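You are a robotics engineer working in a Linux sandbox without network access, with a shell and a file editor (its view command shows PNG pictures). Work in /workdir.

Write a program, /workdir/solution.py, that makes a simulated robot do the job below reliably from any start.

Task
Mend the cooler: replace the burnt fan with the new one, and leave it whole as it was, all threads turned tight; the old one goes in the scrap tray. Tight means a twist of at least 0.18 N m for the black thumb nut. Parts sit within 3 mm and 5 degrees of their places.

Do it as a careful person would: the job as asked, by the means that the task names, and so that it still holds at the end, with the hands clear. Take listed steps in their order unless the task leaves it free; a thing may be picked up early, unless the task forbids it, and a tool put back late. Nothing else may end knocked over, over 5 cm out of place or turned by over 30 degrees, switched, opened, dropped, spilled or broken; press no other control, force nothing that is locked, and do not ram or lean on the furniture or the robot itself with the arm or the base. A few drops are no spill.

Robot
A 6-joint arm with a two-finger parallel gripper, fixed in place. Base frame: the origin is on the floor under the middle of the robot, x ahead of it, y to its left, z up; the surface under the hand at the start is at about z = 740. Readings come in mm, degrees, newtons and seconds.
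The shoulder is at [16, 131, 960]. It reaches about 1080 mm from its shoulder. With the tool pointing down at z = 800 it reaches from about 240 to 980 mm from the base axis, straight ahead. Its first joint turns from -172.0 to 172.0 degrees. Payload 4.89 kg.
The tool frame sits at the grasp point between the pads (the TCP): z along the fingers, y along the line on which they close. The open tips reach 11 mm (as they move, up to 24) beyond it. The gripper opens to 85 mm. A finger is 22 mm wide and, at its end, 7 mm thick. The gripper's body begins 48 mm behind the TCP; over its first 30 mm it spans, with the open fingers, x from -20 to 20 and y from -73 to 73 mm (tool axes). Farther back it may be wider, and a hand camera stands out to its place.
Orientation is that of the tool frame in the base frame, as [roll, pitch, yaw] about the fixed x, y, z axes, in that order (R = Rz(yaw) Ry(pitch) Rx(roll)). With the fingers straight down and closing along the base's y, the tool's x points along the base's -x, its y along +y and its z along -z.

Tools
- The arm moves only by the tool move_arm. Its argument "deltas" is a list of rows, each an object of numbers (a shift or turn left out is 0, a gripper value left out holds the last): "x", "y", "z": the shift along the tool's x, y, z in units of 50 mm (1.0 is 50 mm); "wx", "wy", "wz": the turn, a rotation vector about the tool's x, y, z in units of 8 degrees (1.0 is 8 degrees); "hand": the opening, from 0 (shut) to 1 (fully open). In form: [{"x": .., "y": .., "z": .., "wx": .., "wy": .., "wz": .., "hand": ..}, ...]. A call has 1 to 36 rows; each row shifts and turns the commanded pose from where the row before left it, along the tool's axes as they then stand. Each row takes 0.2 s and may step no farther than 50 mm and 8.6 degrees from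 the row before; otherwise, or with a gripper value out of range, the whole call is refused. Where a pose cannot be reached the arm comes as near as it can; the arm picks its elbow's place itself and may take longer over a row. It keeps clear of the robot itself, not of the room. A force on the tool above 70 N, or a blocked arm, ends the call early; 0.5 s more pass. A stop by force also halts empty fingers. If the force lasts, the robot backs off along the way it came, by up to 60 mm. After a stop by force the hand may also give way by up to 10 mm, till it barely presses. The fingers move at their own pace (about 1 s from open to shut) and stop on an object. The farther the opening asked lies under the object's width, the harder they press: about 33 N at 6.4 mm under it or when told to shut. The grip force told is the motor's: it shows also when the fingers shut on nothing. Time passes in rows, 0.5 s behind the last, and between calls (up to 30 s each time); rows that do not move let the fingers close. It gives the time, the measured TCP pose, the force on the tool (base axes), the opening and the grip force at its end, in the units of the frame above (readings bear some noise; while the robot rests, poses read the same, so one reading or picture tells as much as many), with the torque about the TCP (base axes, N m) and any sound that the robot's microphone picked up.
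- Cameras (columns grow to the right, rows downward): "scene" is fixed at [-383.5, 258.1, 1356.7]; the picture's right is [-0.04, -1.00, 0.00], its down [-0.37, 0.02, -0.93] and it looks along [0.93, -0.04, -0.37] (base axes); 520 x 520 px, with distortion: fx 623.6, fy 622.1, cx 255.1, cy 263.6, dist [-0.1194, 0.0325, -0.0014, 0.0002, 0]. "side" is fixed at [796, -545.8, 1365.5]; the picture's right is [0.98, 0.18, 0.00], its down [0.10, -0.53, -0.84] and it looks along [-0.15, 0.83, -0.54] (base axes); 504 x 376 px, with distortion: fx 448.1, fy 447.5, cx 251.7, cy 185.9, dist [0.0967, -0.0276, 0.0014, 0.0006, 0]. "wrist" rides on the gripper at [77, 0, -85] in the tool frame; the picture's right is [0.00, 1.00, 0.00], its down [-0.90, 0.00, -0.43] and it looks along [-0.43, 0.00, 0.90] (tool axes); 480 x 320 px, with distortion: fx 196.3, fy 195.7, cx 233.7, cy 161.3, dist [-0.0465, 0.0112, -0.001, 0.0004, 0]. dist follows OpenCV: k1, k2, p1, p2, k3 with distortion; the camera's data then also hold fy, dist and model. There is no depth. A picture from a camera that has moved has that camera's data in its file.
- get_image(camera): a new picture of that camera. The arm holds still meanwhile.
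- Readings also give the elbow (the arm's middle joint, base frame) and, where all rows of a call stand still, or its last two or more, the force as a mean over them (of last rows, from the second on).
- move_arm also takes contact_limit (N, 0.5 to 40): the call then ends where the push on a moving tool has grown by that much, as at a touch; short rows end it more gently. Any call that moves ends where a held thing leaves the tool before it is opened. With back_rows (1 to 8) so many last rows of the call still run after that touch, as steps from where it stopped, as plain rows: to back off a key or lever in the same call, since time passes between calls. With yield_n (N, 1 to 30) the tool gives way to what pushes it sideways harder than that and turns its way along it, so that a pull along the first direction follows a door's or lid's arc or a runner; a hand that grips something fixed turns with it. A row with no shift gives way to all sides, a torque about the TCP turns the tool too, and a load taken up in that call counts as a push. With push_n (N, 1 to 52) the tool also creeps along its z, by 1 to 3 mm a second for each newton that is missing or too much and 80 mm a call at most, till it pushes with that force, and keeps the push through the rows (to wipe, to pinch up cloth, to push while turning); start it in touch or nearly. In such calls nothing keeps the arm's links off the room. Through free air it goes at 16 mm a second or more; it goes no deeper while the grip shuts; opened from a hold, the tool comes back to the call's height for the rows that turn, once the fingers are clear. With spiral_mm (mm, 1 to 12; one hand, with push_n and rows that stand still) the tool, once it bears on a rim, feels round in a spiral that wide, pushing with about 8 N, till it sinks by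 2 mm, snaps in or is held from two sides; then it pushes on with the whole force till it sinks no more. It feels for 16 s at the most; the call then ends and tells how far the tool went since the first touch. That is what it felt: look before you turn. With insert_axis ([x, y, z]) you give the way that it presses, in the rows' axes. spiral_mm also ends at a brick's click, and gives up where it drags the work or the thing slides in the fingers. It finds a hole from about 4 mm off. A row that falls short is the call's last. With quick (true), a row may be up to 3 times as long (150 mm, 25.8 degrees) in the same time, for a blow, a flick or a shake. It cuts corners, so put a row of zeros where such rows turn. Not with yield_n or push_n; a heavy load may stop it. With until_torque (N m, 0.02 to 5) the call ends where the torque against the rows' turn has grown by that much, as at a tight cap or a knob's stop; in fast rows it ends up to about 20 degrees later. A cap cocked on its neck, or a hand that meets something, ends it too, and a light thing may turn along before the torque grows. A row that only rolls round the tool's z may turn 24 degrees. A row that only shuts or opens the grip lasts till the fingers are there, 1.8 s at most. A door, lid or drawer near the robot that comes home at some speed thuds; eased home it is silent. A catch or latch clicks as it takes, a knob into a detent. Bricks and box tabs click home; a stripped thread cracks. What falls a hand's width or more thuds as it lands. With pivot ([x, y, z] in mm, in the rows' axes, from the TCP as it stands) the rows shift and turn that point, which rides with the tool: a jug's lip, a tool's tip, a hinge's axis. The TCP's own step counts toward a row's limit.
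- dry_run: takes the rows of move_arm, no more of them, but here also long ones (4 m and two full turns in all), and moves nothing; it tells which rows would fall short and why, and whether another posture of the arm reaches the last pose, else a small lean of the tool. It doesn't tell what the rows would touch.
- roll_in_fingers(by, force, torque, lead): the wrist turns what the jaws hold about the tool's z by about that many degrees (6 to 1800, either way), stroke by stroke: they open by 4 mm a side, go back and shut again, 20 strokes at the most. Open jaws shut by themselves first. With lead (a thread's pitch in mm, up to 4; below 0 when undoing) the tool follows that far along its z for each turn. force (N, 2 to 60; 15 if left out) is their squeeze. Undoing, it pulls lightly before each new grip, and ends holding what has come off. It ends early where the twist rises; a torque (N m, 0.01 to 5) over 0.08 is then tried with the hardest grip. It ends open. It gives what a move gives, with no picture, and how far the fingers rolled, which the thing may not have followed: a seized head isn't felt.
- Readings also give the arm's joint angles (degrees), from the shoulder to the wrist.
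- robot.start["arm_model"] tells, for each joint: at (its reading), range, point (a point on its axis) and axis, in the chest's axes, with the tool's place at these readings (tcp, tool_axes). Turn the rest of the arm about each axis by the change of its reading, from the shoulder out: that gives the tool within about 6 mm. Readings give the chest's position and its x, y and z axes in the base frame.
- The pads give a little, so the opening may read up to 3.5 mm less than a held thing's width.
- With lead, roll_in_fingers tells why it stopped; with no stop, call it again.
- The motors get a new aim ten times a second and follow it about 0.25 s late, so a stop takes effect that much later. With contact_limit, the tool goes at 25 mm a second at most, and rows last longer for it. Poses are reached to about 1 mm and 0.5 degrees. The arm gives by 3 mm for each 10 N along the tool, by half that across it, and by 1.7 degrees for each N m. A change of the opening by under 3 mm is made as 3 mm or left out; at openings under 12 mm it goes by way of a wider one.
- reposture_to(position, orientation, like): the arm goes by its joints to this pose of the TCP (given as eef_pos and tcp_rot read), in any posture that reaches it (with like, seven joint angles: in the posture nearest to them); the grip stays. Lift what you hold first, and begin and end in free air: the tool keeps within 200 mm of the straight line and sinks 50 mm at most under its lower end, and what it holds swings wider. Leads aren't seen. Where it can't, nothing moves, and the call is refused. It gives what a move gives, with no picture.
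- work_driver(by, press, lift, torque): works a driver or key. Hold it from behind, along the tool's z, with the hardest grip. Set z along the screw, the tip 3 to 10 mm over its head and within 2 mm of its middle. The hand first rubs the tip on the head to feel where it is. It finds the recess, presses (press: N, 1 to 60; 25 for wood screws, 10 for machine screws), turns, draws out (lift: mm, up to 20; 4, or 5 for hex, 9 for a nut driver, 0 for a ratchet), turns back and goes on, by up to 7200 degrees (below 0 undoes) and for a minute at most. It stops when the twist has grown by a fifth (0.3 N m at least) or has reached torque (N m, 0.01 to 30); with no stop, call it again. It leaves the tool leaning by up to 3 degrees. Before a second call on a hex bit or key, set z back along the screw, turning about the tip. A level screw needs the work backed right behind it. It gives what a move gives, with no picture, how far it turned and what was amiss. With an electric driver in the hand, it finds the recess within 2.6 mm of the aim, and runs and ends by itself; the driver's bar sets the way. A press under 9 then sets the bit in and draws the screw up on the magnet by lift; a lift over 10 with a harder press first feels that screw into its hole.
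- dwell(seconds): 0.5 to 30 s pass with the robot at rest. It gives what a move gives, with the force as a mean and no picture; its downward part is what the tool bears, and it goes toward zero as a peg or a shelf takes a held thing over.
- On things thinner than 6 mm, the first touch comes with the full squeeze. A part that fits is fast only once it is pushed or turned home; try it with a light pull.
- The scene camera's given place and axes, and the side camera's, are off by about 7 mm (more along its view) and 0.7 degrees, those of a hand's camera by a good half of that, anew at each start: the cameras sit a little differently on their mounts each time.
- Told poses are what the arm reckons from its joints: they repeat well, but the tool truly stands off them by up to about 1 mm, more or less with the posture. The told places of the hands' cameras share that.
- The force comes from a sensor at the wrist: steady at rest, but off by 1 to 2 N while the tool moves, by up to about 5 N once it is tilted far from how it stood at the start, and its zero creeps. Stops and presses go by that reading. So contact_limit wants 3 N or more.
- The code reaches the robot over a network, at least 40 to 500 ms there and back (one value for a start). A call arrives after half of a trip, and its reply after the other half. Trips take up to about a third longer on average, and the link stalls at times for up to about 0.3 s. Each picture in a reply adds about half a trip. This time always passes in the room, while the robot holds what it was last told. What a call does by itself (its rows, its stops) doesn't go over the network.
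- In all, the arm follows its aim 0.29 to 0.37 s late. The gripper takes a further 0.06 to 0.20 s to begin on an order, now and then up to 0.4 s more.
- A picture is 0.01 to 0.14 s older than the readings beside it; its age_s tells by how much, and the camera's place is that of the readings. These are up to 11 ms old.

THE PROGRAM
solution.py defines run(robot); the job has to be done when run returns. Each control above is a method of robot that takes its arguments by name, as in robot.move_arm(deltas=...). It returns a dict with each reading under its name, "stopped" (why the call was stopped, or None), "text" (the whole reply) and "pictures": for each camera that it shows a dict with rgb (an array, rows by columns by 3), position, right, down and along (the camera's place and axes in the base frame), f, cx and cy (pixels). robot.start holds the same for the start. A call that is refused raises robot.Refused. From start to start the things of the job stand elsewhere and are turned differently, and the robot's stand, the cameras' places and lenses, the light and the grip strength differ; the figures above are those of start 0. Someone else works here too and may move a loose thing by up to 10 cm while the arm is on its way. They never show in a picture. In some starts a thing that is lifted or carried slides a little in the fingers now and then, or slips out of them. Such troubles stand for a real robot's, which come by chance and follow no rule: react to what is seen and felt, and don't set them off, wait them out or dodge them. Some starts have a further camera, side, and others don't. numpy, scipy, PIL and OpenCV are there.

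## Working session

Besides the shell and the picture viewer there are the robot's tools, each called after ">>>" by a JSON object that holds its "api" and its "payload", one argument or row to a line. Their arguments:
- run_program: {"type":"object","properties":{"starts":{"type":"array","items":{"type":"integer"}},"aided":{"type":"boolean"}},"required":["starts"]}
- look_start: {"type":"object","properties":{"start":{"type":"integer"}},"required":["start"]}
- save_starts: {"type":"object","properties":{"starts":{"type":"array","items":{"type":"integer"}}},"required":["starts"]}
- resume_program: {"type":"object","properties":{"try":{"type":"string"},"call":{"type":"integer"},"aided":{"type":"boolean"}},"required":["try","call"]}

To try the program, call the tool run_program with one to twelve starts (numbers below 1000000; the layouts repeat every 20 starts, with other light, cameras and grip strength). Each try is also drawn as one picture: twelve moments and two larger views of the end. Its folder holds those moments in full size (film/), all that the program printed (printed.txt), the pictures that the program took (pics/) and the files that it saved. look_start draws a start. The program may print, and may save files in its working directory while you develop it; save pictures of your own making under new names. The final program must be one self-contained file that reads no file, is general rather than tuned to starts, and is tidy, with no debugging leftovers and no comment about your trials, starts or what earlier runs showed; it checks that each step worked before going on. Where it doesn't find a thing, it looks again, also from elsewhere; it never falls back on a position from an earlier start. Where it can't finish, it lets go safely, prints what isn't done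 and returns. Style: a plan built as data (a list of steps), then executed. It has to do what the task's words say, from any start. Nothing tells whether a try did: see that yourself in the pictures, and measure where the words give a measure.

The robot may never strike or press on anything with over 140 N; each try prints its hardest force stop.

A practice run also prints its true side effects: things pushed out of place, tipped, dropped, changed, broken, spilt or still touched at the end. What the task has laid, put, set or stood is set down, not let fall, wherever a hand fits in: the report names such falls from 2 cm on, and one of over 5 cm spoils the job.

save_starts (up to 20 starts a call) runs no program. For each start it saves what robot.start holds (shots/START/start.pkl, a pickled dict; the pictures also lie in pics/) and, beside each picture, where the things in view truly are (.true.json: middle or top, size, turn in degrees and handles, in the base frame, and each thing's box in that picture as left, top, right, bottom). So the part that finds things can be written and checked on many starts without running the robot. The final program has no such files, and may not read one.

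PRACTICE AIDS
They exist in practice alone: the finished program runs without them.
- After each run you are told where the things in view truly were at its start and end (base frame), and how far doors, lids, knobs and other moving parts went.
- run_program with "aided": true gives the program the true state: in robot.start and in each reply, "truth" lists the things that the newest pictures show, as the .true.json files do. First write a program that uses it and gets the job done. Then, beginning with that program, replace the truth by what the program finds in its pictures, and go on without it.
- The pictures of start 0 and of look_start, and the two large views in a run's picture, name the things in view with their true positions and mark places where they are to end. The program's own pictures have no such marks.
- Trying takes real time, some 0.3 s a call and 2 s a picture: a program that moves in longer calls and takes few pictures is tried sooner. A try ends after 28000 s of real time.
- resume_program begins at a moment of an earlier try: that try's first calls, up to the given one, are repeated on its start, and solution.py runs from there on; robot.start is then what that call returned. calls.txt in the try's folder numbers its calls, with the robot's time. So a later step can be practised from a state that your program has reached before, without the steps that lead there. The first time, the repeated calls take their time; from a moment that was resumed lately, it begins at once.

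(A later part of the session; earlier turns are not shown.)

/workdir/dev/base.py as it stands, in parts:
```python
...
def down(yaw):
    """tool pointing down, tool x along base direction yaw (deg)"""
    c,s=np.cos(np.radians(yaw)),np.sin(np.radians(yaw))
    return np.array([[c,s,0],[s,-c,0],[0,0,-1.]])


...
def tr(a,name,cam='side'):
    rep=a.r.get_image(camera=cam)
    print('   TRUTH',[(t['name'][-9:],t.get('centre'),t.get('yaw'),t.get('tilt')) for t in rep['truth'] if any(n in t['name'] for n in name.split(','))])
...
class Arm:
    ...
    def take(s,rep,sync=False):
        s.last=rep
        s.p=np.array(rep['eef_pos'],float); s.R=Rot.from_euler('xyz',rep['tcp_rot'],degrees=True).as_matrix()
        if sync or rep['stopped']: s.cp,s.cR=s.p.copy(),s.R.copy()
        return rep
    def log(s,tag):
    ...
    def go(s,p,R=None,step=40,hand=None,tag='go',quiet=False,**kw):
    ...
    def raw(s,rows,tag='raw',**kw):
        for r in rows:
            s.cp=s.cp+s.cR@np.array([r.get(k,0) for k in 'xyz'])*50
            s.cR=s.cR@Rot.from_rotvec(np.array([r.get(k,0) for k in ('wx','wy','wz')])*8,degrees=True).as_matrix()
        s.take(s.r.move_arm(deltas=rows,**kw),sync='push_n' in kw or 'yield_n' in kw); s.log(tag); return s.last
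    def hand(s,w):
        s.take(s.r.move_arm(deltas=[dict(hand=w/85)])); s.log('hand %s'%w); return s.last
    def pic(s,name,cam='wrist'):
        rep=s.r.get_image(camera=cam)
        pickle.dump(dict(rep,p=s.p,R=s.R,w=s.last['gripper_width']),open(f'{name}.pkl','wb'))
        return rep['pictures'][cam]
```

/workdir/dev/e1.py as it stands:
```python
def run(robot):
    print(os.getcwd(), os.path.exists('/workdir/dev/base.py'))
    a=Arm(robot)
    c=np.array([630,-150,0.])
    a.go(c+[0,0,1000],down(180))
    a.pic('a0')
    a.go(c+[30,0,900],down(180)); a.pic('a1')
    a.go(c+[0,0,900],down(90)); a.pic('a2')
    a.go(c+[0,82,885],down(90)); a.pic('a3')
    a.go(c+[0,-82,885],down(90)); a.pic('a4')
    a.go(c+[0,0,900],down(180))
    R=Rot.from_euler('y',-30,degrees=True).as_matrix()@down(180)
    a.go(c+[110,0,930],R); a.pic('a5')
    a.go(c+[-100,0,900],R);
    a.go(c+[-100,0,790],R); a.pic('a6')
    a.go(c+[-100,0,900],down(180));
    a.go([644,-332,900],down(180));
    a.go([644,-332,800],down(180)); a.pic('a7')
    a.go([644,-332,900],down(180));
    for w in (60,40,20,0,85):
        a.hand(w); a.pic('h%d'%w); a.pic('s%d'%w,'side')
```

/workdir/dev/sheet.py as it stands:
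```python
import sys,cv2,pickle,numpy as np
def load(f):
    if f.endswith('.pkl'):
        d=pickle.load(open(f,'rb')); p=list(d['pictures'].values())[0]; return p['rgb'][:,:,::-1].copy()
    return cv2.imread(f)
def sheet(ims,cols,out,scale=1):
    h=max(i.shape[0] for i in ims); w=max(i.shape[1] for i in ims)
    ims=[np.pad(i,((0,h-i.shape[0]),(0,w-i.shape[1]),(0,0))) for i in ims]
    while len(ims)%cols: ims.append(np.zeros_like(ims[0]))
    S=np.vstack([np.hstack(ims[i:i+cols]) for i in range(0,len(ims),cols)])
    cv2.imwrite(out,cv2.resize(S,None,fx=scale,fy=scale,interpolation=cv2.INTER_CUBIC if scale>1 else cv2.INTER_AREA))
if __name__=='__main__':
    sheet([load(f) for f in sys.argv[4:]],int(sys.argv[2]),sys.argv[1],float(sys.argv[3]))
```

View /workdir/runs/006_start10/film.png

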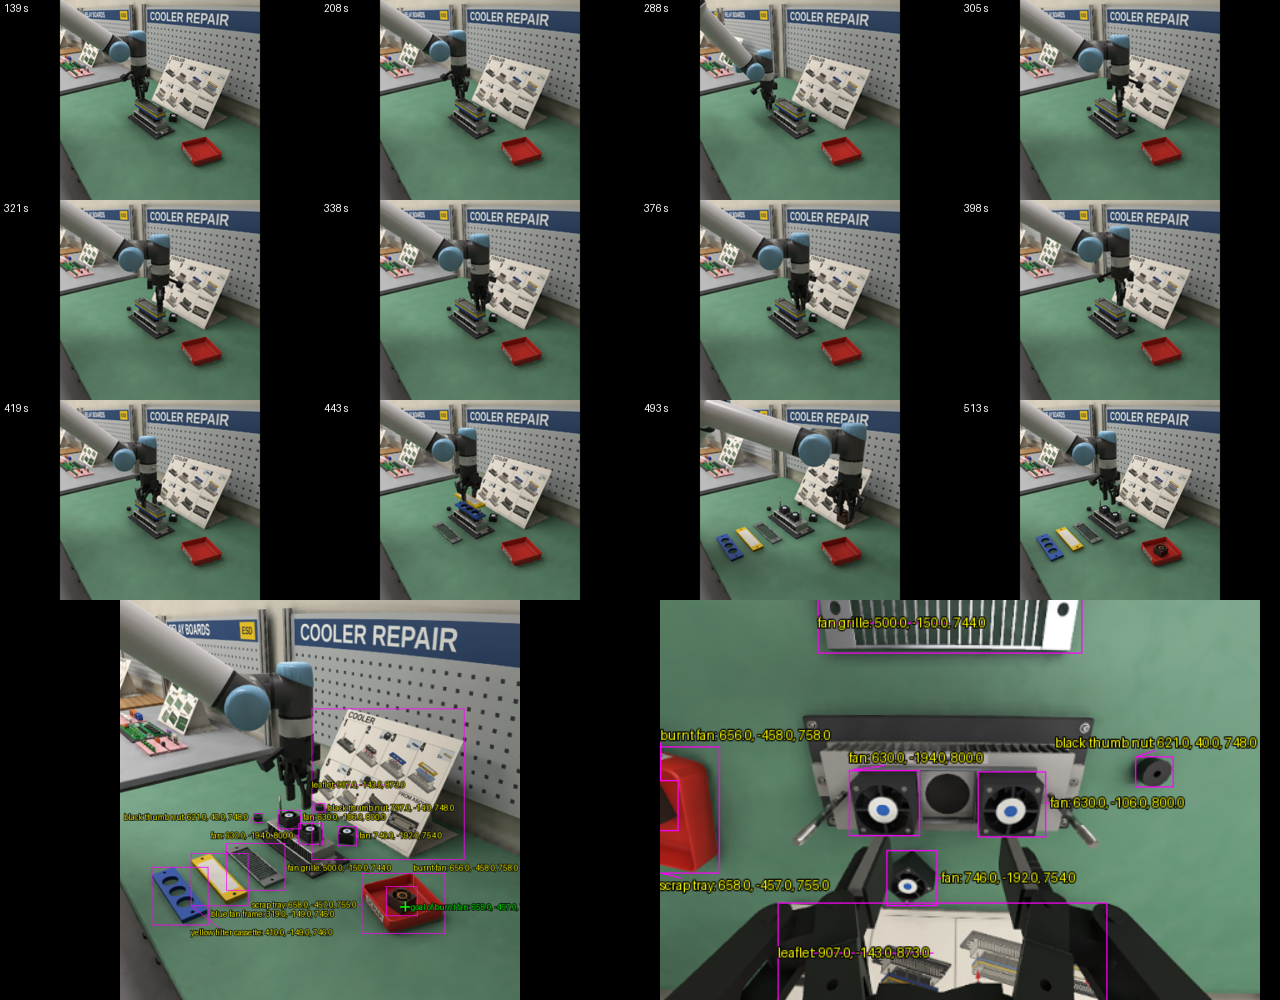

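```bash
cd /workdir/runs/006_start10; python3 ../../dev/sheet.py ../../v/a.png 3 1.25 g_grille.pkl l_grille.pkl t_grille.pkl c_cass.pkl l_cass.pkl t_cass.pkl c_frame.pkl l_frame.pkl t_frame.pkl c_fans.pkl l_burnt.pkl t_burnt.pkl;  python3 - <<'EOF'
import sys; sys.path.insert(0,'/workdir/dev')
from sheet import *
a=load('seat.pkl')[20:260,120:360]; b=load('seat2.pkl')[20:260,120:360]
sheet([a,b],2,'/workdir/v/b.png',3)
EOF
```

```text
(no output)
```

View /workdir/v/a.png

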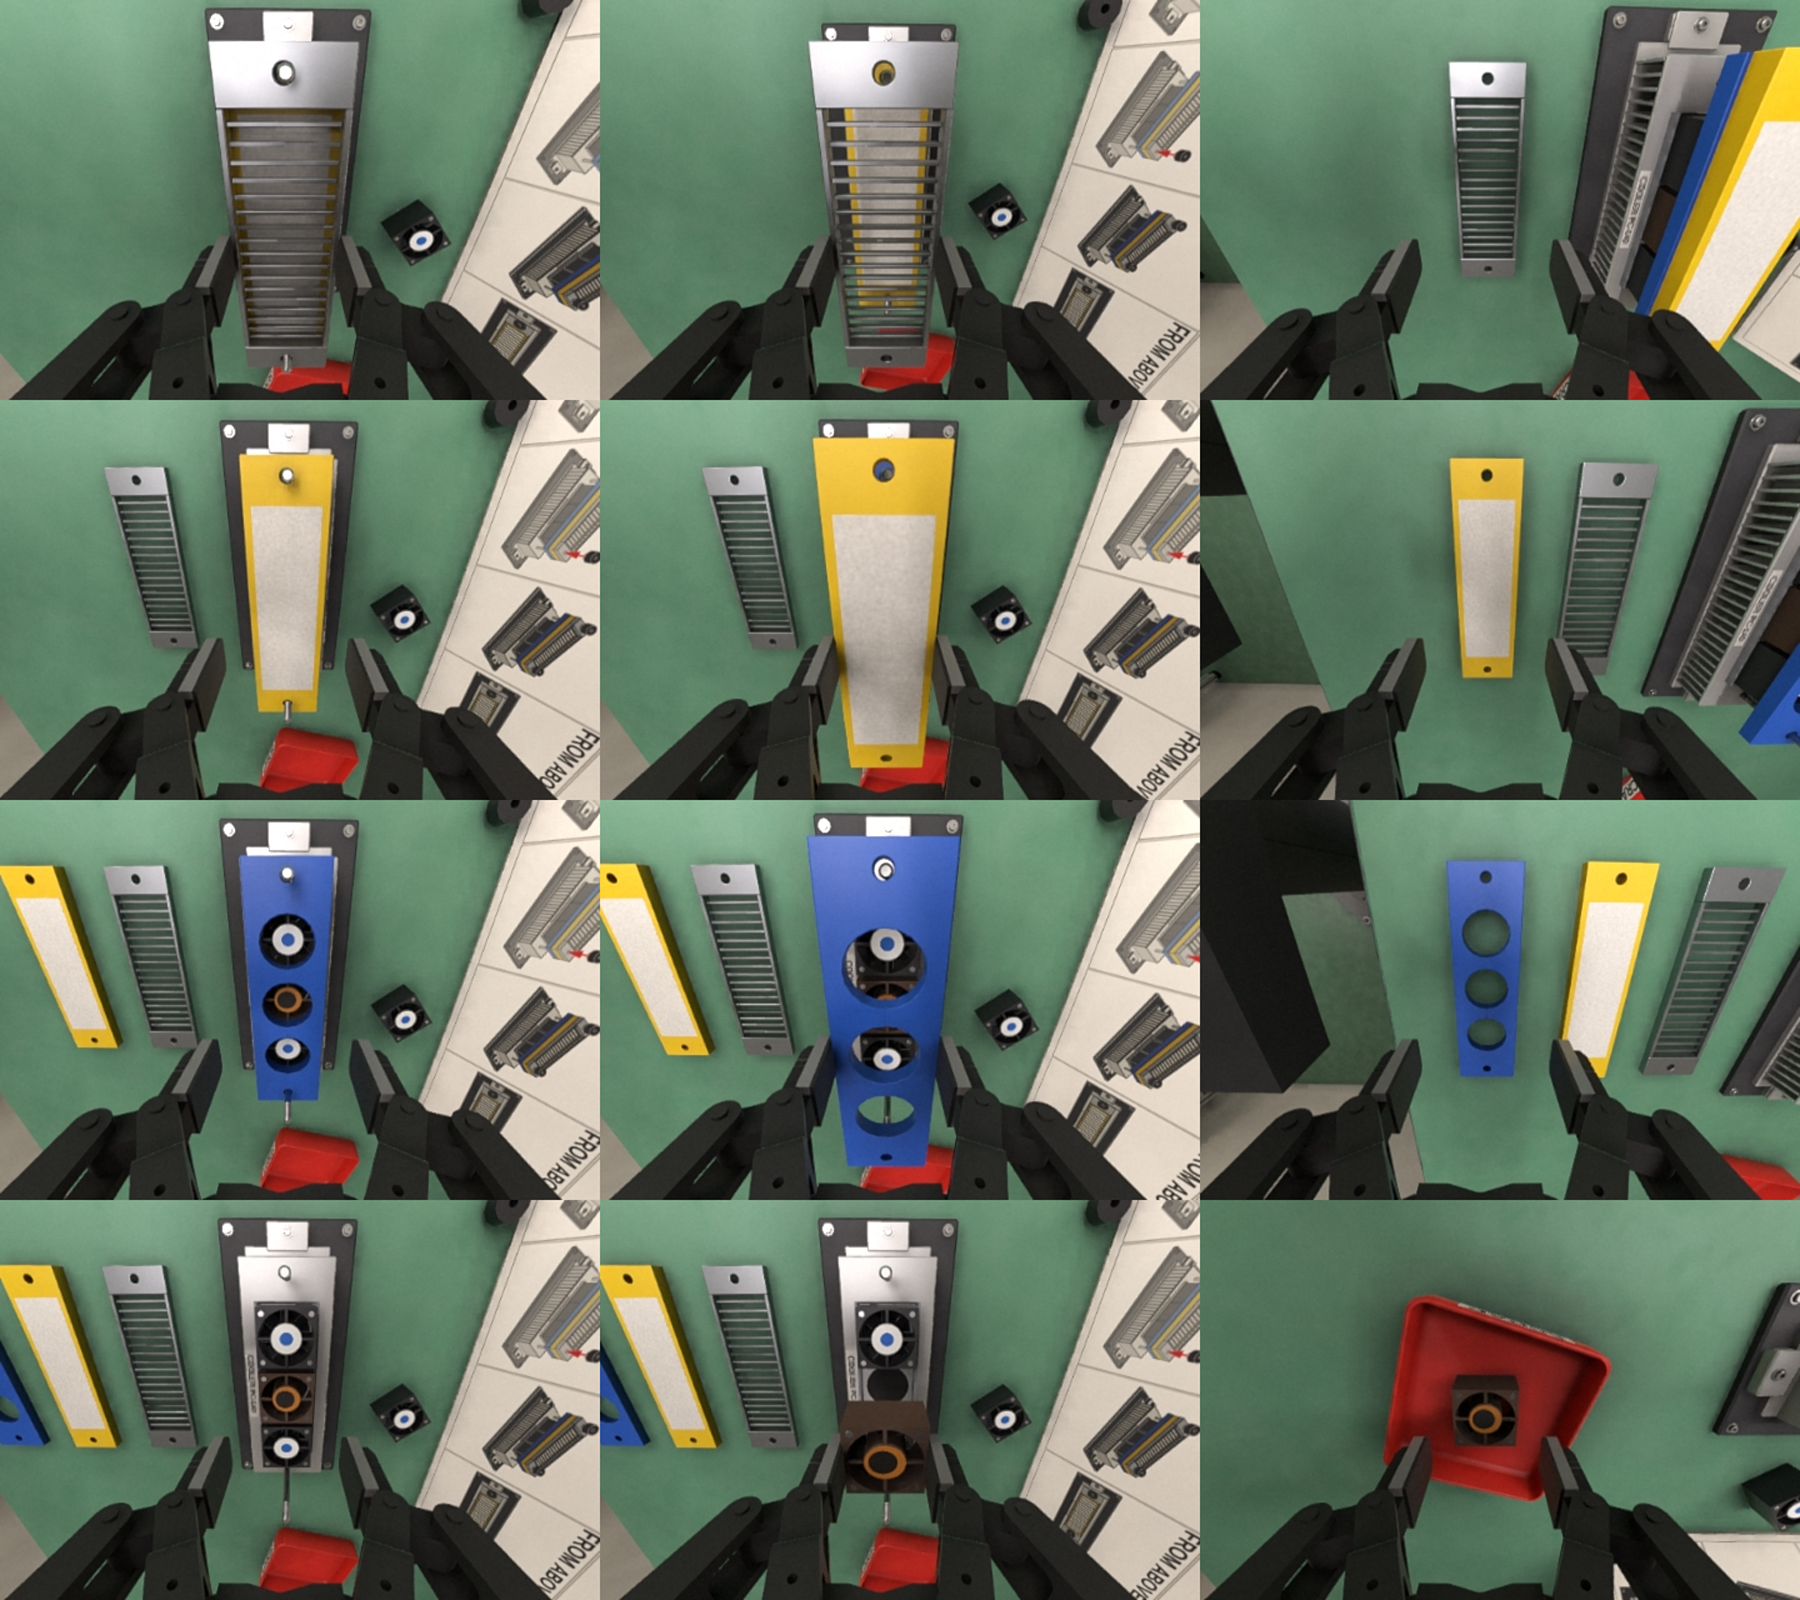

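View /workdir/v/b.png

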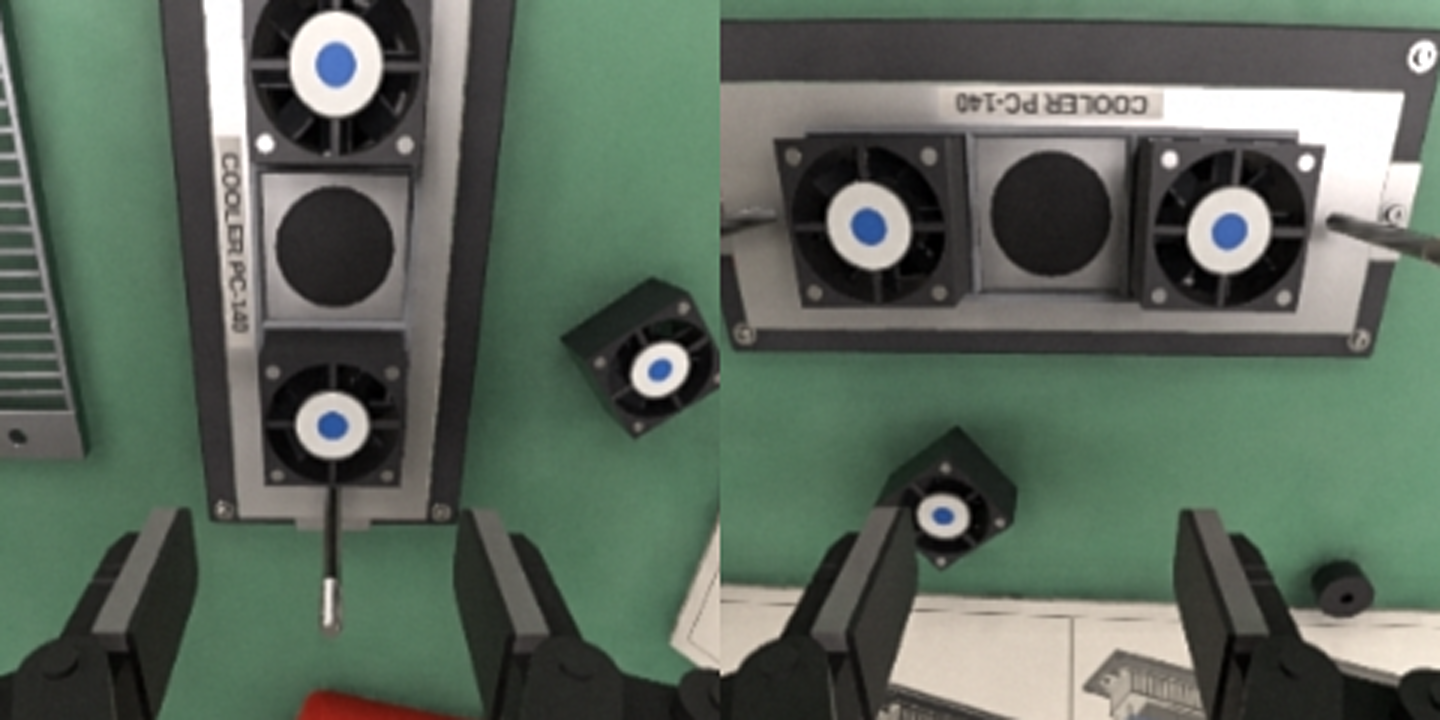

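```bash
cd /workdir; python3 - <<'EOF'
s=open('dev/base.py').read()
s=s.replace("""        if sync or rep['stopped']: s.cp,s.cR=s.p.copy(),s.R.copy()
""","""        if sync or rep['stopped'] or np.linalg.norm(s.cp-s.p)>6 or Rot.from_matrix(s.cR.T@s.R).magnitude()>0.03: s.cp,s.cR=s.p.copy(),s.R.copy()
""")
s=s.replace("    def hand(s,w):","""    def fine(s,p,R):
        s.go(p,R,quiet=True)
        for i in range(2):
            if np.linalg.norm(s.p-p)<0.6 and Rot.from_matrix(R.T@s.R).magnitude()<0.005: break
            s.cp,s.cR=s.p.copy(),s.R.copy(); s.go(p,R,quiet=True)
    def hand(s,w):""")
open('dev/base.py','w').write(s)
EOF
cat > dev/e5.py <<'EOF'
def run(robot):
    a=Arm(robot)
    c=np.array([630,-150,0.])
    D=down(180); Y=down(90)
    def over(xy,R,z,hand=None):
        a.go([a.cp[0],a.cp[1],915],quiet=True); a.go([*xy,915],R,hand=hand,quiet=True); a.go([*xy,z+15],R,quiet=True); a.fine(np.array([*xy,z]),R)
    F=down(128)
    over([746,-192],F,800,60); a.pic('f0'); a.fine(np.array([746,-192,777.]),F); a.hand(32); a.pic('f1')
    over(c[:2],Y,860); a.pic('f2'); tr(a,'fan','wrist')
    for dx,dy in ((1,0),(1.5,0),(2,0),(3,0),(0,1),(0,1.5),(0,2),(0,3),(0,0)):
        a.fine(c+[dx,dy,833],Y); a.go(c+[dx,dy,818],Y,step=2,contact_limit=5)
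    a.hand(56); tr(a,'fan','wrist')
    for name,w,zt,zfoot,xy in (('frame',52,763,814,[319,-149]),('cass',48,764,824,[410,-149]),('grille',52,763,836,[500,-150])):
        over(xy,Y,zt,w+14); a.hand(w-8)
        over(c[:2],Y,zt-740+865); a.pic('p_'+name); tr(a,name,'wrist')
        if name=='frame':
            for dx,dy in ((1,0),(1.5,0),(2,0),(2.5,0),(3,0),(4,0),(0,1),(0,1.5),(0,2),(0,2.5),(0,3),(0,4)):
                a.fine(c+[dx,dy,zt-740+862],Y); a.go(c+[dx,dy,zt-740+842],Y,step=2,contact_limit=5)
                a.go(c+[dx,dy,zt-740+862],Y,step=5,quiet=True)
            tr(a,name,'wrist')
            a.fine(c+[0,0,zt-740+862],Y)
        a.go(c+[0,0,zt-740+zfoot-4],Y,step=3,contact_limit=5)
        a.hand(w+14); tr(a,name,'wrist')
    over([621,40],D,767,42); a.hand(0)
    over([630,-68],D,767-740+865); a.pic('nn'); tr(a,'nut','wrist')
EOF
cat dev/base.py dev/e5.py > solution.py; tail -3 runs/006_start10/calls.txt
```

```text
209 512.3 s move_arm
210 512.4 s get_image
211 512.6 s get_image
```

>>> {"api": "resume_program", "payload": {
  "try": "runs/006_start10",
  "call": 209,
  "aided": true
}}

```text
start 10: the program ran to its end; ended at 743 s after 183 calls; force stops 0; side effects: fb nut is still touched; picture: runs/007_start10/film.png
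truly, at the start (base frame, mm): fan middle [630.0, -106.0, 800.0], turned -90.0 degrees; fan middle [746.0, -192.0, 754.0], turned 38.0 degrees; fan middle [630.0, -194.0, 800.0], turned -90.0 degrees; blue fan frame middle [630.0, -150.0, 819.0], turned -90.0 degrees; yellow filter cassette middle [630.0, -150.0, 830.0], turned -90.0 degrees; fan grille middle [630.0, -150.0, 840.0], turned -90.0 degrees; black thumb nut middle [630.0, -68.0, 853.0], turned -90.0 degrees; black thumb nut middle [630.0, -232.0, 853.0], turned -90.0 degrees; burnt fan middle [630.0, -150.0, 800.0], turned -90.0 degrees; scrap tray top [658.0, -457.0, 744.0], turned -107.0 degrees; leaflet middle [895.0, -140.0, 873.0], turned -90.0 degrees; scrap tray middle [658.0, -457.0, 755.0], turned -107.0 degrees
truly, at the end (base frame, mm): fan middle [630.0, -106.0, 800.0], turned -90.0 degrees; fan middle [630.0, -150.0, 800.0], turned 0.0 degrees; fan middle [630.0, -194.0, 800.0], turned -90.0 degrees; blue fan frame middle [630.0, -151.0, 819.0], turned -90.0 degrees; yellow filter cassette middle [630.0, -149.0, 830.0], turned -90.0 degrees; fan grille middle [630.0, -149.0, 840.0], turned -90.0 degrees; black thumb nut middle [630.0, -68.0, 874.0], turned -88.0 degrees; black thumb nut middle [797.0, -14.0, 748.0], turned 48.0 degrees; burnt fan middle [656.0, -458.0, 758.0], turned 0.0 degrees; scrap tray top [658.0, -457.0, 744.0], turned -107.0 degrees; leaflet middle [907.0, -143.0, 873.0], turned -92.0 degrees; scrap tray middle [658.0, -457.0, 755.0], turned -107.0 degrees
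4, 90.2] F [-0.2, 0.5, 1.2] Tz 0.0 w 52.1 ff 27.5 j7 62.2  
go[ 630. -148.  865.] t 651.9 p [630.2, -148.6, 864.6] [-179.9, 0.0, 89.7] F [0.4, -1.6, 0.9] Tz 0.02 w 52.1 ff 27.5 j7 62.6  
go[ 630.  -147.5  865. ] t 658.7 p [629.9, -148.1, 875.7] [179.9, 0.2, 89.8] F [-0.3, -1.0, 1.1] Tz 0.01 w 52.1 ff 27.4 j7 62.5 stopped in row 8: the force on the tool changed by as much as was aske 
go[ 630. -147.  865.] t 663.0 p [630.8, -146.0, 876.0] [179.9, 0.2, 89.8] F [0.5, 0.2, 1.1] Tz 0.05 w 52.1 ff 27.3 j7 62.7 stopped in row 8: the force on the tool changed by as much as was aske 
go[ 630. -146.  865.] t 669.2 p [630.5, -146.4, 876.3] [-179.9, 0.2, 90.2] F [0.1, 0.1, 1.3] Tz 0.03 w 52.1 ff 26.9 j7 62.3 stopped in row 8: the force on the tool changed by as much as was aske 
   TRUTH [('fan frame', [629.0, -146.0, 867.0], -90.0, 0)]
go[ 630. -150.  833.] t 677.9 p [630.7, -150.5, 836.9] [-179.9, 0.1, 90.2] F [0.4, 1.2, 0.9] Tz 0.04 w 52.1 ff 27.4 j7 62.0 stopped in row 18: the force on the tool changed by as much as was ask 
hand 66 t 679.3 p [630.1, -150.2, 836.7] [-179.9, 0.1, 90.2] F [0.5, 1.1, 1.2] Tz 0.02 w 65.9 ff 0.1 j7 62.0  
   TRUTH [('fan frame', [630.0, -151.0, 819.0], -90.0, 0)]
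hand 40 t 690.3 p [409.6, -149.8, 764.4] [-179.6, -0.2, 90.2] F [-0.1, 1.5, 1.2] Tz 0.03 w 48.1 ff 27.6 j7 46.1  
   TRUTH [(' cassette', [630.0, -148.0, 871.0], -90.0, 0)]
go[ 630. -150.  844.] t 702.0 p [630.3, -150.0, 848.3] [-179.6, -0.1, 90.2] F [-0.3, 0.6, 1.0] Tz 0.03 w 48.1 ff 27.3 j7 62.0 stopped in row 15: the force on the tool changed by as much as was ask 
hand 62 t 703.4 p [630.2, -150.0, 848.3] [179.9, 0.2, 90.2] F [0.5, 0.9, 0.5] Tz 0.02 w 62.1 ff 0.1 j7 62.0  
   TRUTH [(' cassette', [630.0, -149.0, 830.0], -90.0, 0)]
hand 44 t 713.0 p [500.4, -150.1, 763.6] [-180.0, -0.1, 90.2] F [0.1, 0.3, 0.8] Tz 0.02 w 52.1 ff 27.4 j7 54.2  
   TRUTH [('an grille', [630.0, -150.0, 870.0], -90.0, 0)]
go[ 630. -150.  855.] t 723.5 p [629.8, -149.8, 859.6] [-179.9, -0.1, 90.1] F [-0.6, 0.7, 0.7] Tz 0.04 w 52.1 ff 27.4 j7 62.0 stopped in row 11: the force on the tool changed by as much as was ask 
hand 66 t 724.9 p [629.8, -149.8, 859.6] [-179.9, -0.1, 90.1] F [-0.6, 0.9, 0.3] Tz 0.05 w 65.9 ff 0.1 j7 62.0  
   TRUTH [('an grille', [630.0, -149.0, 840.0], -90.0, 0)]
hand 0 t 735.3 p [620.7, 39.9, 766.9] [179.8, 0.4, 179.8] F [-0.3, 0.9, 0.9] Tz 0.02 w 25.9 ff 34.8 j7 -9.6  
   TRUTH [('thumb nut', [630.0, -68.0, 874.0], -88.0, 1), ('thumb nut', [797.0, -14.0, 748.0], 48.0, 0)]
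```

```bash
cd /workdir; head -30 runs/007_start10/printed.txt | cut -c1-200 | sed 's/stopped in row/SR/; s/: the force on.*//; s/ w [0-9].*j7//'
```

```text
hand 32 t 523.4 p [746.0, -191.8, 777.1] [-180.0, 0.1, 128.1] F [-0.5, 0.9, 1.4] Tz 0.02 25.4  
   TRUTH [('fan', [630.0, -106.0, 800.0], -90.0, 0), ('fan', [630.0, -150.0, 836.0], 0.0, 0), ('fan', [630.0, -194.0, 800.0], -90.0, 0), ('fan frame', [319.0, -149.0, 745.0], -90.0, 0), ('an grille', 
go[ 631. -150.  818.] t 536.0 p [630.3, -149.5, 825.6] [-179.6, 0.0, 90.1] F [0.3, 0.7, -0.3] Tz 0.0 62.1 SR 7
go[ 631.5 -150.   818. ] t 540.8 p [630.7, -150.1, 826.6] [-179.9, -0.3, 90.1] F [0.0, 0.1, 0.8] Tz 0.01 62.0 SR 6
go[ 632. -150.  818.] t 545.5 p [630.7, -149.5, 826.3] [179.8, 0.0, 90.1] F [-0.8, 0.5, 1.3] Tz -0.03 62.1 SR 6
go[ 633. -150.  818.] t 550.2 p [632.1, -150.5, 827.1] [-179.7, 0.2, 89.8] F [-0.2, -0.2, 1.3] Tz 0.03 62.5 SR 5
go[ 630. -149.  818.] t 555.3 p [629.9, -148.7, 823.3] [179.9, 0.0, 89.8] F [-0.2, -0.2, 1.5] Tz 0.03 62.4 SR 8
go[ 630.  -148.5  818. ] t 560.3 p [629.9, -148.9, 823.2] [-179.9, 0.2, 90.3] F [0.5, -0.6, 2.4] Tz 0.01 62.1 SR 7
go[ 630. -148.  818.] t 565.4 p [630.0, -148.8, 823.4] [-179.9, 0.2, 90.2] F [0.3, 0.8, 1.3] Tz 0.02 62.1 SR 7
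go[ 630. -147.  818.] t 569.3 p [630.1, -147.4, 827.4] [179.8, 0.1, 90.0] F [-0.1, -1.9, 1.0] Tz 0.04 62.4 SR 6
go[ 630. -150.  818.] t 574.3 p [629.7, -149.7, 823.3] [179.8, 0.1, 89.9] F [0.5, 0.8, 0.9] Tz 0.02 62.2 SR 7
hand 56 t 575.7 p [629.7, -149.7, 823.3] [179.8, 0.1, 89.9] F [0.2, 0.9, 0.3] Tz 0.02 62.2  
   TRUTH [('fan', [630.0, -106.0, 800.0], -90.0, 0), ('fan', [630.0, -150.0, 800.0], 0.0, 0), ('fan', [630.0, -194.0, 800.0], -90.0, 0), ('fan frame', [319.0, -149.0, 745.0], -90.0, 0), ('an grille', 
hand 44 t 585.4 p [318.8, -149.0, 762.8] [-179.9, 0.3, 89.9] F [-2.2, 3.8, 16.3] Tz 0.06 33.7  
   TRUTH [('fan frame', [630.0, -150.0, 870.0], -90.0, 1)]
go[ 631. -150.  865.] t 597.5 p [630.4, -149.8, 864.1] [179.8, -0.2, 89.9] F [0.4, 0.5, 0.3] Tz 0.0 62.1  
go[ 631.5 -150.   865. ] t 604.2 p [631.9, -150.6, 876.0] [179.9, 0.4, 90.2] F [-0.1, 1.5, 1.7] Tz 0.03 62.1 SR 8
go[ 632. -150.  865.] t 610.5 p [632.4, -150.3, 876.0] [-179.7, 0.3, 90.2] F [0.2, 0.9, 1.4] Tz 0.02 62.1 SR 8
go[ 632.5 -150.   865. ] t 616.8 p [632.6, -150.6, 876.2] [180.0, 0.2, 89.7] F [-0.3, 0.1, 2.1] Tz 0.05 62.5 SR 8
go[ 633. -150.  865.] t 623.0 p [632.7, -150.4, 876.3] [-180.0, 0.2, 89.7] F [-0.2, 0.7, 1.5] Tz 0.01 62.6 SR 8
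go[ 634. -150.  865.] t 629.4 p [634.2, -149.7, 876.2] [-180.0, 0.3, 90.2] F [0.1, 0.3, 1.9] Tz 0.02 62.3 SR 8
go[ 630. -149.  865.] t 637.3 p [629.9, -149.0, 865.7] [-180.0, 0.4, 90.2] F [0.7, 0.2, 0.4] Tz 0.0 62.2  
go[ 630.  -148.5  865. ] t 644.6 p [629.5, -148.4, 864.2] [-180.0, 0.4, 90.2] F [-0.2, 0.5, 1.2] Tz 0.0 62.2  
go[ 630. -148.  865.] t 651.9 p [630.2, -148.6, 864.6] [-179.9, 0.0, 89.7] F [0.4, -1.6, 0.9] Tz 0.02 62.6  
go[ 630.  -147.5  865. ] t 658.7 p [629.9, -148.1, 875.7] [179.9, 0.2, 89.8] F [-0.3, -1.0, 1.1] Tz 0.01 62.5 SR 8
go[ 630. -147.  865.] t 663.0 p [630.8, -146.0, 876.0] [179.9, 0.2, 89.8] F [0.5, 0.2, 1.1] Tz 0.05 62.7 SR 8
go[ 630. -146.  865.] t 669.2 p [630.5, -146.4, 876.3] [-179.9, 0.2, 90.2] F [0.1, 0.1, 1.3] Tz 0.03 62.3 SR 8
   TRUTH [('fan frame', [629.0, -146.0, 867.0], -90.0, 0)]
go[ 630. -150.  833.] t 677.9 p [630.7, -150.5, 836.9] [-179.9, 0.1, 90.2] F [0.4, 1.2, 0.9] Tz 0.04 62.0 SR 18
hand 66 t 679.3 p [630.1, -150.2, 836.7] [-179.9, 0.1, 90.2] F [0.5, 1.1, 1.2] Tz 0.02 62.0  
```

```bash
cd /workdir; cat > dev/e6.py <<'EOF'
def run(robot):
    a=Arm(robot)
    s=np.array([630,-68,0.])
    D=down(180)
    for dx,dy in ((0,0),(1,0),(1.5,0),(2,0),(3,0),(0,1),(0,2),(0,-2),(0,3),(0,0)):
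        a.go([a.cp[0],a.cp[1],886],quiet=True); a.fine(s+[dx,dy,885],D); a.go(s+[dx,dy,872],D,step=1.5,contact_limit=4)
        tr(a,'nut','wrist')
    a.go(s+[0,0,886],quiet=True)
    a.raw([dict(wz=-3)]*5,'wind')
    a.go(a.cp-[0,0,12],step=1.5,contact_limit=4)
    for i in range(10):
        a.raw([dict(wz=3,z=1/15/50)]*12,'do',until_torque=0.15); tr(a,'nut','wrist')
        if a.last['stopped']: break
        if i<2:
            a.raw([dict(z=-1.5/50)]*2+[{}]*2,'pull'); a.raw([dict(z=3/50)],'back')
        a.hand(36)
        a.raw([dict(wz=-3)]*12,'wind'); a.hand(0)
    print(a.last['text'])
    for i in range(3):
        a.raw([dict(wz=0.5)]*10,'tight',until_torque=0.15); tr(a,'nut','wrist')
EOF
cat dev/base.py dev/e6.py > solution.py; tail -3 runs/007_start10/calls.txt
```

```text
390 742.1 s move_arm
391 742.2 s get_image
392 742.4 s get_image
```

>>> {"api": "resume_program", "payload": {
  "try": "runs/007_start10",
  "call": 390,
  "aided": true
}}

```text
start 10: the program ran to its end; ended at 883 s after 104 calls; force stops 0; side effects: fb nut is still touched; picture: runs/008_start10/film.png
truly, at the start (base frame, mm): fan middle [630.0, -106.0, 800.0], turned -90.0 degrees; fan middle [746.0, -192.0, 754.0], turned 38.0 degrees; fan middle [630.0, -194.0, 800.0], turned -90.0 degrees; blue fan frame middle [630.0, -150.0, 819.0], turned -90.0 degrees; yellow filter cassette middle [630.0, -150.0, 830.0], turned -90.0 degrees; fan grille middle [630.0, -150.0, 840.0], turned -90.0 degrees; black thumb nut middle [630.0, -68.0, 853.0], turned -90.0 degrees; black thumb nut middle [630.0, -232.0, 853.0], turned -90.0 degrees; burnt fan middle [630.0, -150.0, 800.0], turned -90.0 degrees; scrap tray top [658.0, -457.0, 744.0], turned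 -107.0 degrees; leaflet middle [895.0, -140.0, 873.0], turned -90.0 degrees; scrap tray middle [658.0, -457.0, 755.0], turned -107.0 degrees
truly, at the end (base frame, mm): fan middle [630.0, -106.0, 800.0], turned -90.0 degrees; fan middle [630.0, -150.0, 800.0], turned 0.0 degrees; fan middle [630.0, -194.0, 800.0], turned -90.0 degrees; blue fan frame middle [630.0, -151.0, 820.0], turned -90.0 degrees; yellow filter cassette middle [630.0, -149.0, 831.0], turned -90.0 degrees; fan grille middle [630.0, -149.0, 842.0], turned -90.0 degrees; black thumb nut middle [630.0, -68.0, 853.0], turned -83.0 degrees; black thumb nut middle [797.0, -14.0, 748.0], turned 48.0 degrees; burnt fan middle [656.0, -458.0, 758.0], turned 0.0 degrees; scrap tray top [658.0, -457.0, 744.0], turned -107.0 degrees; leaflet middle [907.0, -143.0, 873.0], turned -92.0 degrees; scrap tray middle [658.0, -457.0, 755.0], turned -107.0 degrees
9.9, 0.1, 12.0] F [0.7, 0.2, 0.5] Tz 0.03 w 35.6 ff 0.1 j7 147.7  
wind t 863.2 p [629.0, -68.0, 872.2] [179.9, 0.3, -59.7] F [0.0, 1.0, 0.8] Tz 0.03 w 35.6 ff 0.0 j7 -140.7  
hand 0 t 864.5 p [630.0, -67.5, 872.4] [179.9, 0.3, -59.8] F [4.0, 2.4, 0.2] Tz 0.06 w 24.0 ff 35.1 j7 -140.5  
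do t 867.7 p [630.0, -67.7, 871.4] [180.0, 0.1, 12.0] F [2.1, 3.9, 0.3] Tz 0.06 w 24.0 ff 34.8 j7 147.7  
   TRUTH [('thumb nut', [630.0, -68.0, 854.0], 171.0, 0), ('thumb nut', [797.0, -14.0, 748.0], 48.0, 0)]
hand 36 t 869.7 p [630.1, -67.7, 871.4] [-180.0, 0.2, 11.7] F [-0.4, 0.3, 0.7] Tz 0.01 w 35.9 ff 0.0 j7 148.0  
wind t 872.9 p [629.2, -68.5, 871.5] [179.7, 0.0, -59.9] F [-0.2, 1.3, 0.3] Tz 0.03 w 35.9 ff 0.0 j7 -140.4  
hand 0 t 874.3 p [630.3, -67.8, 871.6] [179.8, 0.1, -59.8] F [2.5, 2.8, 0.6] Tz -0.02 w 25.7 ff 34.4 j7 -140.5  
do t 878.0 p [630.1, -67.9, 870.8] [-179.9, -0.2, 66.2] F [-0.2, 1.1, 0.3] Tz -0.06 w 25.7 ff 35.4 j7 93.5 stopped in row 11: the torque grew by the amount asked; the commanded  
   TRUTH [('thumb nut', [630.0, -68.0, 853.0], -62.0, 0), ('thumb nut', [797.0, -14.0, 748.0], 48.0, 0)]
t: 878.0
eef_pos: [630.1, -67.9, 870.8]
tcp_rot: [-179.9, -0.2, 66.2]
contact_force: [-0.2, 1.1, 0.3]
wrist_torque: [-0.06, -0.06, -0.06]
gripper_width: 25.7
finger_force: 35.4
joint angles: [-20.3, 20.9, 0.0, 107.6, 128.4, 89.8, 93.5]
elbow: [205.0, -46.0, 1357.1]
joints allow a turn about the tool's z of: [80.0, -260.0]
chest position: [0.1, 0.1, 960.0]
chest axes: [[1.0, 0.0, 0.0], [0.0, 1.0, 0.0], [0.0, 0.0, 1.0]]
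stopped in row 11: the torque grew by the amount asked; the commanded pose is now the measured one
tight t 879.7 p [630.1, -67.9, 870.8] [-179.9, -0.2, 58.2] F [0.1, 0.7, 0.6] Tz -0.08 w 25.7 ff 34.5 j7 101.5 stopped in row 3: the torque grew by the amount asked; the commanded p 
   TRUTH [('thumb nut', [630.0, -68.0, 853.0], -71.0, 0), ('thumb nut', [797.0, -14.0, 748.0], 48.0, 0)]
tight t 881.3 p [630.1, -67.9, 870.8] [180.0, -0.2, 50.1] F [0.4, 0.6, 0.6] Tz -0.11 w 25.7 ff 34.8 j7 109.6 stopped in row 3: the torque grew by the amount asked; the commanded p 
   TRUTH [('thumb nut', [630.0, -68.0, 853.0], -79.0, 0), ('thumb nut', [797.0, -14.0, 748.0], 48.0, 0)]
tight t 882.7 p [630.1, -67.9, 870.8] [-179.9, -0.2, 45.9] F [-0.1, 1.0, 0.7] Tz -0.11 w 25.7 ff 34.3 j7 113.7 stopped in row 3: the torque grew by the amount asked; the commanded p 
   TRUTH [('thumb nut', [630.0, -68.0, 853.0], -83.0, 0), ('thumb nut', [797.0, -14.0, 748.0], 48.0, 0)]
```

```bash
cd /workdir; head -62 runs/008_start10/printed.txt | grep -v '^wind\|^back\|^hand 36' | cut -c1-200 | sed "s/stopped in row/SR/; s/: the force on.*//; s/ w [0-9].*j7//; s/, ('thumb nut', .797.*//; s/   TRUTH ..'thumb nut',//" | paste - - | cut -c1-230
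```

```text
go[630. -68. 872.] t 746.1 p [630.4, -67.9, 877.7] [-180.0, 0.1, 179.8] F [0.1, 0.5, 2.3] Tz 0.02 -20.1 SR 7	 [630.0, -68.0, 859.0], -89.0, 0)
go[631. -68. 872.] t 752.4 p [630.6, -67.8, 878.0] [-180.0, 0.2, 179.7] F [-0.5, 0.3, 1.2] Tz 0.04 -19.9 SR 7	 [630.0, -68.0, 859.0], -90.0, 0)
go[631.5 -68.  872. ] t 758.6 p [630.6, -67.7, 878.2] [-179.9, 0.2, -179.8] F [-0.9, 0.3, 1.3] Tz 0.01 -20.4 SR 7	 [630.0, -68.0, 859.0], -89.0, 0)
go[632. -68. 872.] t 764.8 p [631.0, -67.8, 878.4] [179.8, -0.1, -179.8] F [-0.3, 0.5, 1.0] Tz 0.04 -20.5 SR 7	 [630.0, -68.0, 859.0], -90.0, 0)
go[633. -68. 872.] t 770.8 p [633.3, -67.6, 881.2] [-179.6, 0.1, -179.7] F [0.0, 0.4, 1.6] Tz 0.03 -20.3 SR 6	 [632.0, -68.0, 862.0], -90.0, 1)
go[630. -67. 872.] t 777.0 p [630.5, -67.7, 878.7] [180.0, -0.1, 179.9] F [0.7, 0.1, 1.3] Tz 0.0 -20.2 SR 7	 [630.0, -68.0, 859.0], -91.0, 0)
go[630. -66. 872.] t 782.0 p [630.5, -67.6, 878.8] [-180.0, 0.0, 179.9] F [3.6, -2.2, 0.7] Tz 0.03 -20.2 SR 7	 [630.0, -68.0, 859.0], -92.0, 0)
go[630. -70. 872.] t 786.8 p [629.8, -69.7, 881.7] [-180.0, -0.1, -180.0] F [-0.1, 0.4, 1.4] Tz 0.04 -20.4 SR 5	 [630.0, -70.0, 862.0], -92.0, 0)
go[630. -65. 872.] t 790.4 p [630.0, -65.5, 881.5] [-180.0, -0.1, -180.0] F [0.1, 0.2, 1.9] Tz 0.03 -20.0 SR 5	 [630.0, -66.0, 862.0], -92.0, 0)
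go[630. -68. 872.] t 796.4 p [630.2, -67.9, 879.5] [-180.0, -0.3, -180.0] F [0.8, 1.2, 1.8] Tz 0.03 -20.2 SR 7	 [630.0, -68.0, 859.0], -91.0, 0)
go[630. -68. 874.] t 801.5 p [630.5, -67.8, 879.3] [179.8, 0.0, -59.9] F [-0.1, 0.4, 1.6] Tz 0.03 -140.3 SR 7	do t 804.7 p [630.6, -67.7, 878.5] [-179.9, 0.2, 12.3] F [4.2, 1.5, -0.2] Tz 0.05 147.5  
 [630.0, -68.0, 859.0], 100.0, 0)	pull t 806.4 p [630.6, -67.7, 878.5] [-179.8, 0.3, 12.2] F [5.5, 0.6, -6.9] Tz 0.06 147.6  
hand 0 t 813.7 p [630.0, -67.4, 878.6] [-180.0, 0.1, -60.0] F [3.2, 1.8, 0.8] Tz 0.04 -140.3  	do t 816.9 p [629.8, -67.9, 878.0] [-179.9, 0.0, 12.1] F [2.6, 3.5, 2.8] Tz 0.03 147.6  
 [630.0, -68.0, 858.0], 171.0, 0)	pull t 818.6 p [629.8, -67.8, 878.0] [179.9, 0.1, 11.9] F [4.2, 2.4, -3.9] Tz 0.01 147.8  
hand 0 t 826.2 p [630.2, -67.9, 877.2] [179.8, 0.0, -59.8] F [2.8, 2.2, 0.4] Tz 0.01 -140.4  	do t 829.7 p [630.3, -67.7, 876.6] [-180.0, 0.1, 11.8] F [5.1, 0.8, 1.6] Tz 0.06 147.9  
 [630.0, -68.0, 857.0], -117.0, 0)	hand 0 t 836.2 p [630.2, -67.7, 876.1] [179.9, 0.0, -59.8] F [3.4, 1.5, 1.0] Tz 0.04 -140.4  
do t 839.4 p [630.1, -67.7, 875.4] [-179.9, 0.1, 12.1] F [1.9, 2.3, 2.9] Tz 0.07 147.6  	 [630.0, -68.0, 856.0], -46.0, 0)
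hand 0 t 845.6 p [630.1, -67.4, 874.7] [179.9, 0.1, -59.9] F [3.3, 3.5, 1.0] Tz 0.02 -140.3  	do t 848.8 p [630.2, -67.7, 874.0] [180.0, 0.1, 12.1] F [1.1, 2.9, 1.6] Tz 0.05 147.6  
 [630.0, -68.0, 855.0], 27.0, 0)	hand 0 t 854.9 p [630.3, -67.7, 873.9] [179.9, -0.1, -59.9] F [3.0, 2.3, 0.1] Tz 0.04 -140.4  
do t 858.0 p [630.6, -67.7, 872.8] [-179.9, 0.2, 12.3] F [4.5, 1.3, 1.8] Tz 0.06 147.4  	 [630.0, -68.0, 855.0], 100.0, 0)
hand 0 t 864.5 p [630.0, -67.5, 872.4] [179.9, 0.3, -59.8] F [4.0, 2.4, 0.2] Tz 0.06 -140.5  	do t 867.7 p [630.0, -67.7, 871.4] [180.0, 0.1, 12.0] F [2.1, 3.9, 0.3] Tz 0.06 147.7  
 [630.0, -68.0, 854.0], 171.0, 0)	hand 0 t 874.3 p [630.3, -67.8, 871.6] [179.8, 0.1, -59.8] F [2.5, 2.8, 0.6] Tz -0.02 -140.5  
do t 878.0 p [630.1, -67.9, 870.8] [-179.9, -0.2, 66.2] F [-0.2, 1.1, 0.3] Tz -0.06 93.5 SR 11: the torque grew by the amount asked; the commanded  	
```

```bash
cd /workdir; cat > dev/e7.py <<'EOF'
def run(robot):
    a=Arm(robot)
    for i in range(12):
        a.raw([dict(wz=0.5),{},{}],'tight'); print('      ',a.last['wrist_torque'], [k for k in a.last if 'ound' in k or 'heard' in k])
    tr(a,'nut,grille','wrist')
    a.hand(36); a.raw([dict(wz=-3)]*8,'wind'); a.hand(0)
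    for i in range(30):
        a.raw([dict(wz=0.75),{},{}],'tight'); print('      ',a.last['wrist_torque'], [(k,a.last[k]) for k in a.last if 'ound' in k or 'heard' in k])
        if i%5==4: tr(a,'nut,grille','wrist')
    print(a.last['text'])
EOF
cat dev/base.py dev/e7.py > solution.py; tail -12 runs/008_start10/calls.txt
```

```text
483 867.8 s get_image
484 869.7 s move_arm
485 872.9 s move_arm
486 874.3 s move_arm
487 878.0 s move_arm
488 878.1 s get_image
489 879.7 s move_arm
490 879.8 s get_image
491 881.3 s move_arm
492 881.5 s get_image
493 882.7 s move_arm
494 882.8 s get_image
```

>>> {"api": "resume_program", "payload": {
  "try": "runs/008_start10",
  "call": 487,
  "aided": true
}}

```text
start 10: the program ran to its end; ended at 943 s after 52 calls; force stops 0; side effects: fb nut is still touched; picture: runs/009_start10/film.png
truly, at the start (base frame, mm): fan middle [630.0, -106.0, 800.0], turned -90.0 degrees; fan middle [746.0, -192.0, 754.0], turned 38.0 degrees; fan middle [630.0, -194.0, 800.0], turned -90.0 degrees; blue fan frame middle [630.0, -150.0, 819.0], turned -90.0 degrees; yellow filter cassette middle [630.0, -150.0, 830.0], turned -90.0 degrees; fan grille middle [630.0, -150.0, 840.0], turned -90.0 degrees; black thumb nut middle [630.0, -68.0, 853.0], turned -90.0 degrees; black thumb nut middle [630.0, -232.0, 853.0], turned -90.0 degrees; burnt fan middle [630.0, -150.0, 800.0], turned -90.0 degrees; scrap tray top [658.0, -457.0, 744.0], turned -107.0 degrees; leaflet middle [895.0, -140.0, 873.0], turned -90.0 degrees; scrap tray middle [658.0, -457.0, 755.0], turned -107.0 degrees
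truly, at the end (base frame, mm): fan middle [630.0, -106.0, 800.0], turned -90.0 degrees; fan middle [630.0, -150.0, 800.0], turned 0.0 degrees; fan middle [630.0, -194.0, 800.0], turned -90.0 degrees; blue fan frame middle [630.0, -151.0, 822.0], turned -89.0 degrees; yellow filter cassette middle [630.0, -149.0, 833.0], turned -90.0 degrees; fan grille middle [629.0, -149.0, 843.0], turned -90.0 degrees; black thumb nut middle [630.0, -68.0, 853.0], turned 128.0 degrees; black thumb nut middle [797.0, -14.0, 748.0], turned 48.0 degrees; burnt fan middle [656.0, -458.0, 758.0], turned 0.0 degrees; scrap tray top [658.0, -457.0, 744.0], turned -107.0 degrees; leaflet middle [907.0, -143.0, 873.0], turned -92.0 degrees; scrap tray middle [658.0, -457.0, 755.0], turned -107.0 degrees
0.11] []
tight t 928.8 p [630.1, -68.0, 869.4] [-180.0, -0.1, 91.8] F [-0.3, -0.5, -6.3] Tz 0.21 w 24.0 ff 34.9 j7 67.9  
       [0.05, -0.07, 0.21] []
   TRUTH [('an grille', [629.0, -149.0, 843.0], -90.0, 2), ('thumb nut', [630.0, -68.0, 853.0], 158.0, 0), ('thumb nut', [797.0, -14.0, 748.0], 48.0, 0)]
tight t 930.3 p [630.1, -68.1, 869.4] [179.9, -0.1, 85.5] F [-0.3, 0.2, -6.2] Tz 0.29 w 24.0 ff 34.5 j7 74.2  
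       [-0.08, -0.06, 0.29] []
tight t 931.7 p [630.0, -68.0, 869.4] [-180.0, -0.1, 79.6] F [-0.6, 0.2, -5.5] Tz 0.33 w 24.0 ff 34.9 j7 80.1  
       [-0.06, -0.04, 0.33] []
tight t 933.1 p [630.0, -68.0, 869.4] [179.9, -0.1, 73.8] F [-0.5, 1.2, -6.0] Tz 0.37 w 24.0 ff 34.6 j7 85.9  
       [-0.22, 0.04, 0.37] []
tight t 934.5 p [630.0, -68.0, 869.4] [180.0, -0.1, 67.6] F [-1.3, 0.9, -5.1] Tz 0.39 w 24.0 ff 35.1 j7 92.0  
       [-0.16, -0.06, 0.39] []
tight t 935.9 p [630.0, -67.9, 869.4] [180.0, 0.0, 62.0] F [-2.1, 1.8, -4.2] Tz 0.41 w 24.0 ff 34.6 j7 97.7  
       [-0.19, -0.16, 0.41] []
   TRUTH [('an grille', [629.0, -149.0, 843.0], -90.0, 3), ('thumb nut', [630.0, -68.0, 853.0], 130.0, 0), ('thumb nut', [797.0, -14.0, 748.0], 48.0, 0)]
tight t 937.4 p [630.0, -67.8, 869.4] [-180.0, 0.0, 56.2] F [-0.8, 0.6, -6.5] Tz 0.66 w 24.3 ff 34.7 j7 103.5  
       [-0.05, -0.05, 0.66] []
tight t 938.8 p [630.1, -67.8, 869.2] [-180.0, -0.2, 50.1] F [-0.8, 0.4, -5.2] Tz 0.58 w 25.1 ff 34.7 j7 109.5  
       [-0.03, -0.03, 0.58] []
tight t 940.2 p [630.1, -67.8, 869.1] [-180.0, -0.2, 44.0] F [-0.3, -0.5, -6.4] Tz 0.43 w 25.7 ff 34.7 j7 115.6  
       [-0.08, 0.02, 0.43] []
tight t 941.5 p [629.8, -67.9, 869.1] [-180.0, -0.1, 37.7] F [-1.6, -0.5, -5.4] Tz 0.32 w 25.9 ff 34.9 j7 122.0  
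       [-0.04, 0.07, 0.32] []
tight t 942.9 p [630.2, -67.6, 869.1] [180.0, -0.1, 31.6] F [0.5, -0.1, -5.0] Tz 0.26 w 25.7 ff 34.8 j7 128.1  
       [0.12, -0.07, 0.26] []
   TRUTH [('an grille', [629.0, -149.0, 843.0], -90.0, 3), ('thumb nut', [630.0, -68.0, 853.0], 128.0, 0), ('thumb nut', [797.0, -14.0, 748.0], 48.0, 0)]
t: 942.9
eef_pos: [630.2, -67.6, 869.1]
tcp_rot: [180.0, -0.1, 31.6]
contact_force: [0.5, -0.1, -5.0]
mean force: [0.06, 0.38, -5.17]
wrist_torque: [0.12, -0.07, 0.26]
gripper_width: 25.7
finger_force: 34.8
joint angles: [-20.3, 21.0, 0.0, 107.8, 128.8, 89.9, 128.1]
elbow: [205.1, -45.9, 1357.2]
joints allow a turn about the tool's z of: [40.0, -300.0]
chest position: [0.3, 0.1, 960.0]
chest axes: [[1.0, 0.0, -0.0002], [0.0, 1.0, 0.0], [0.0002, 0.0, 1.0]]
```

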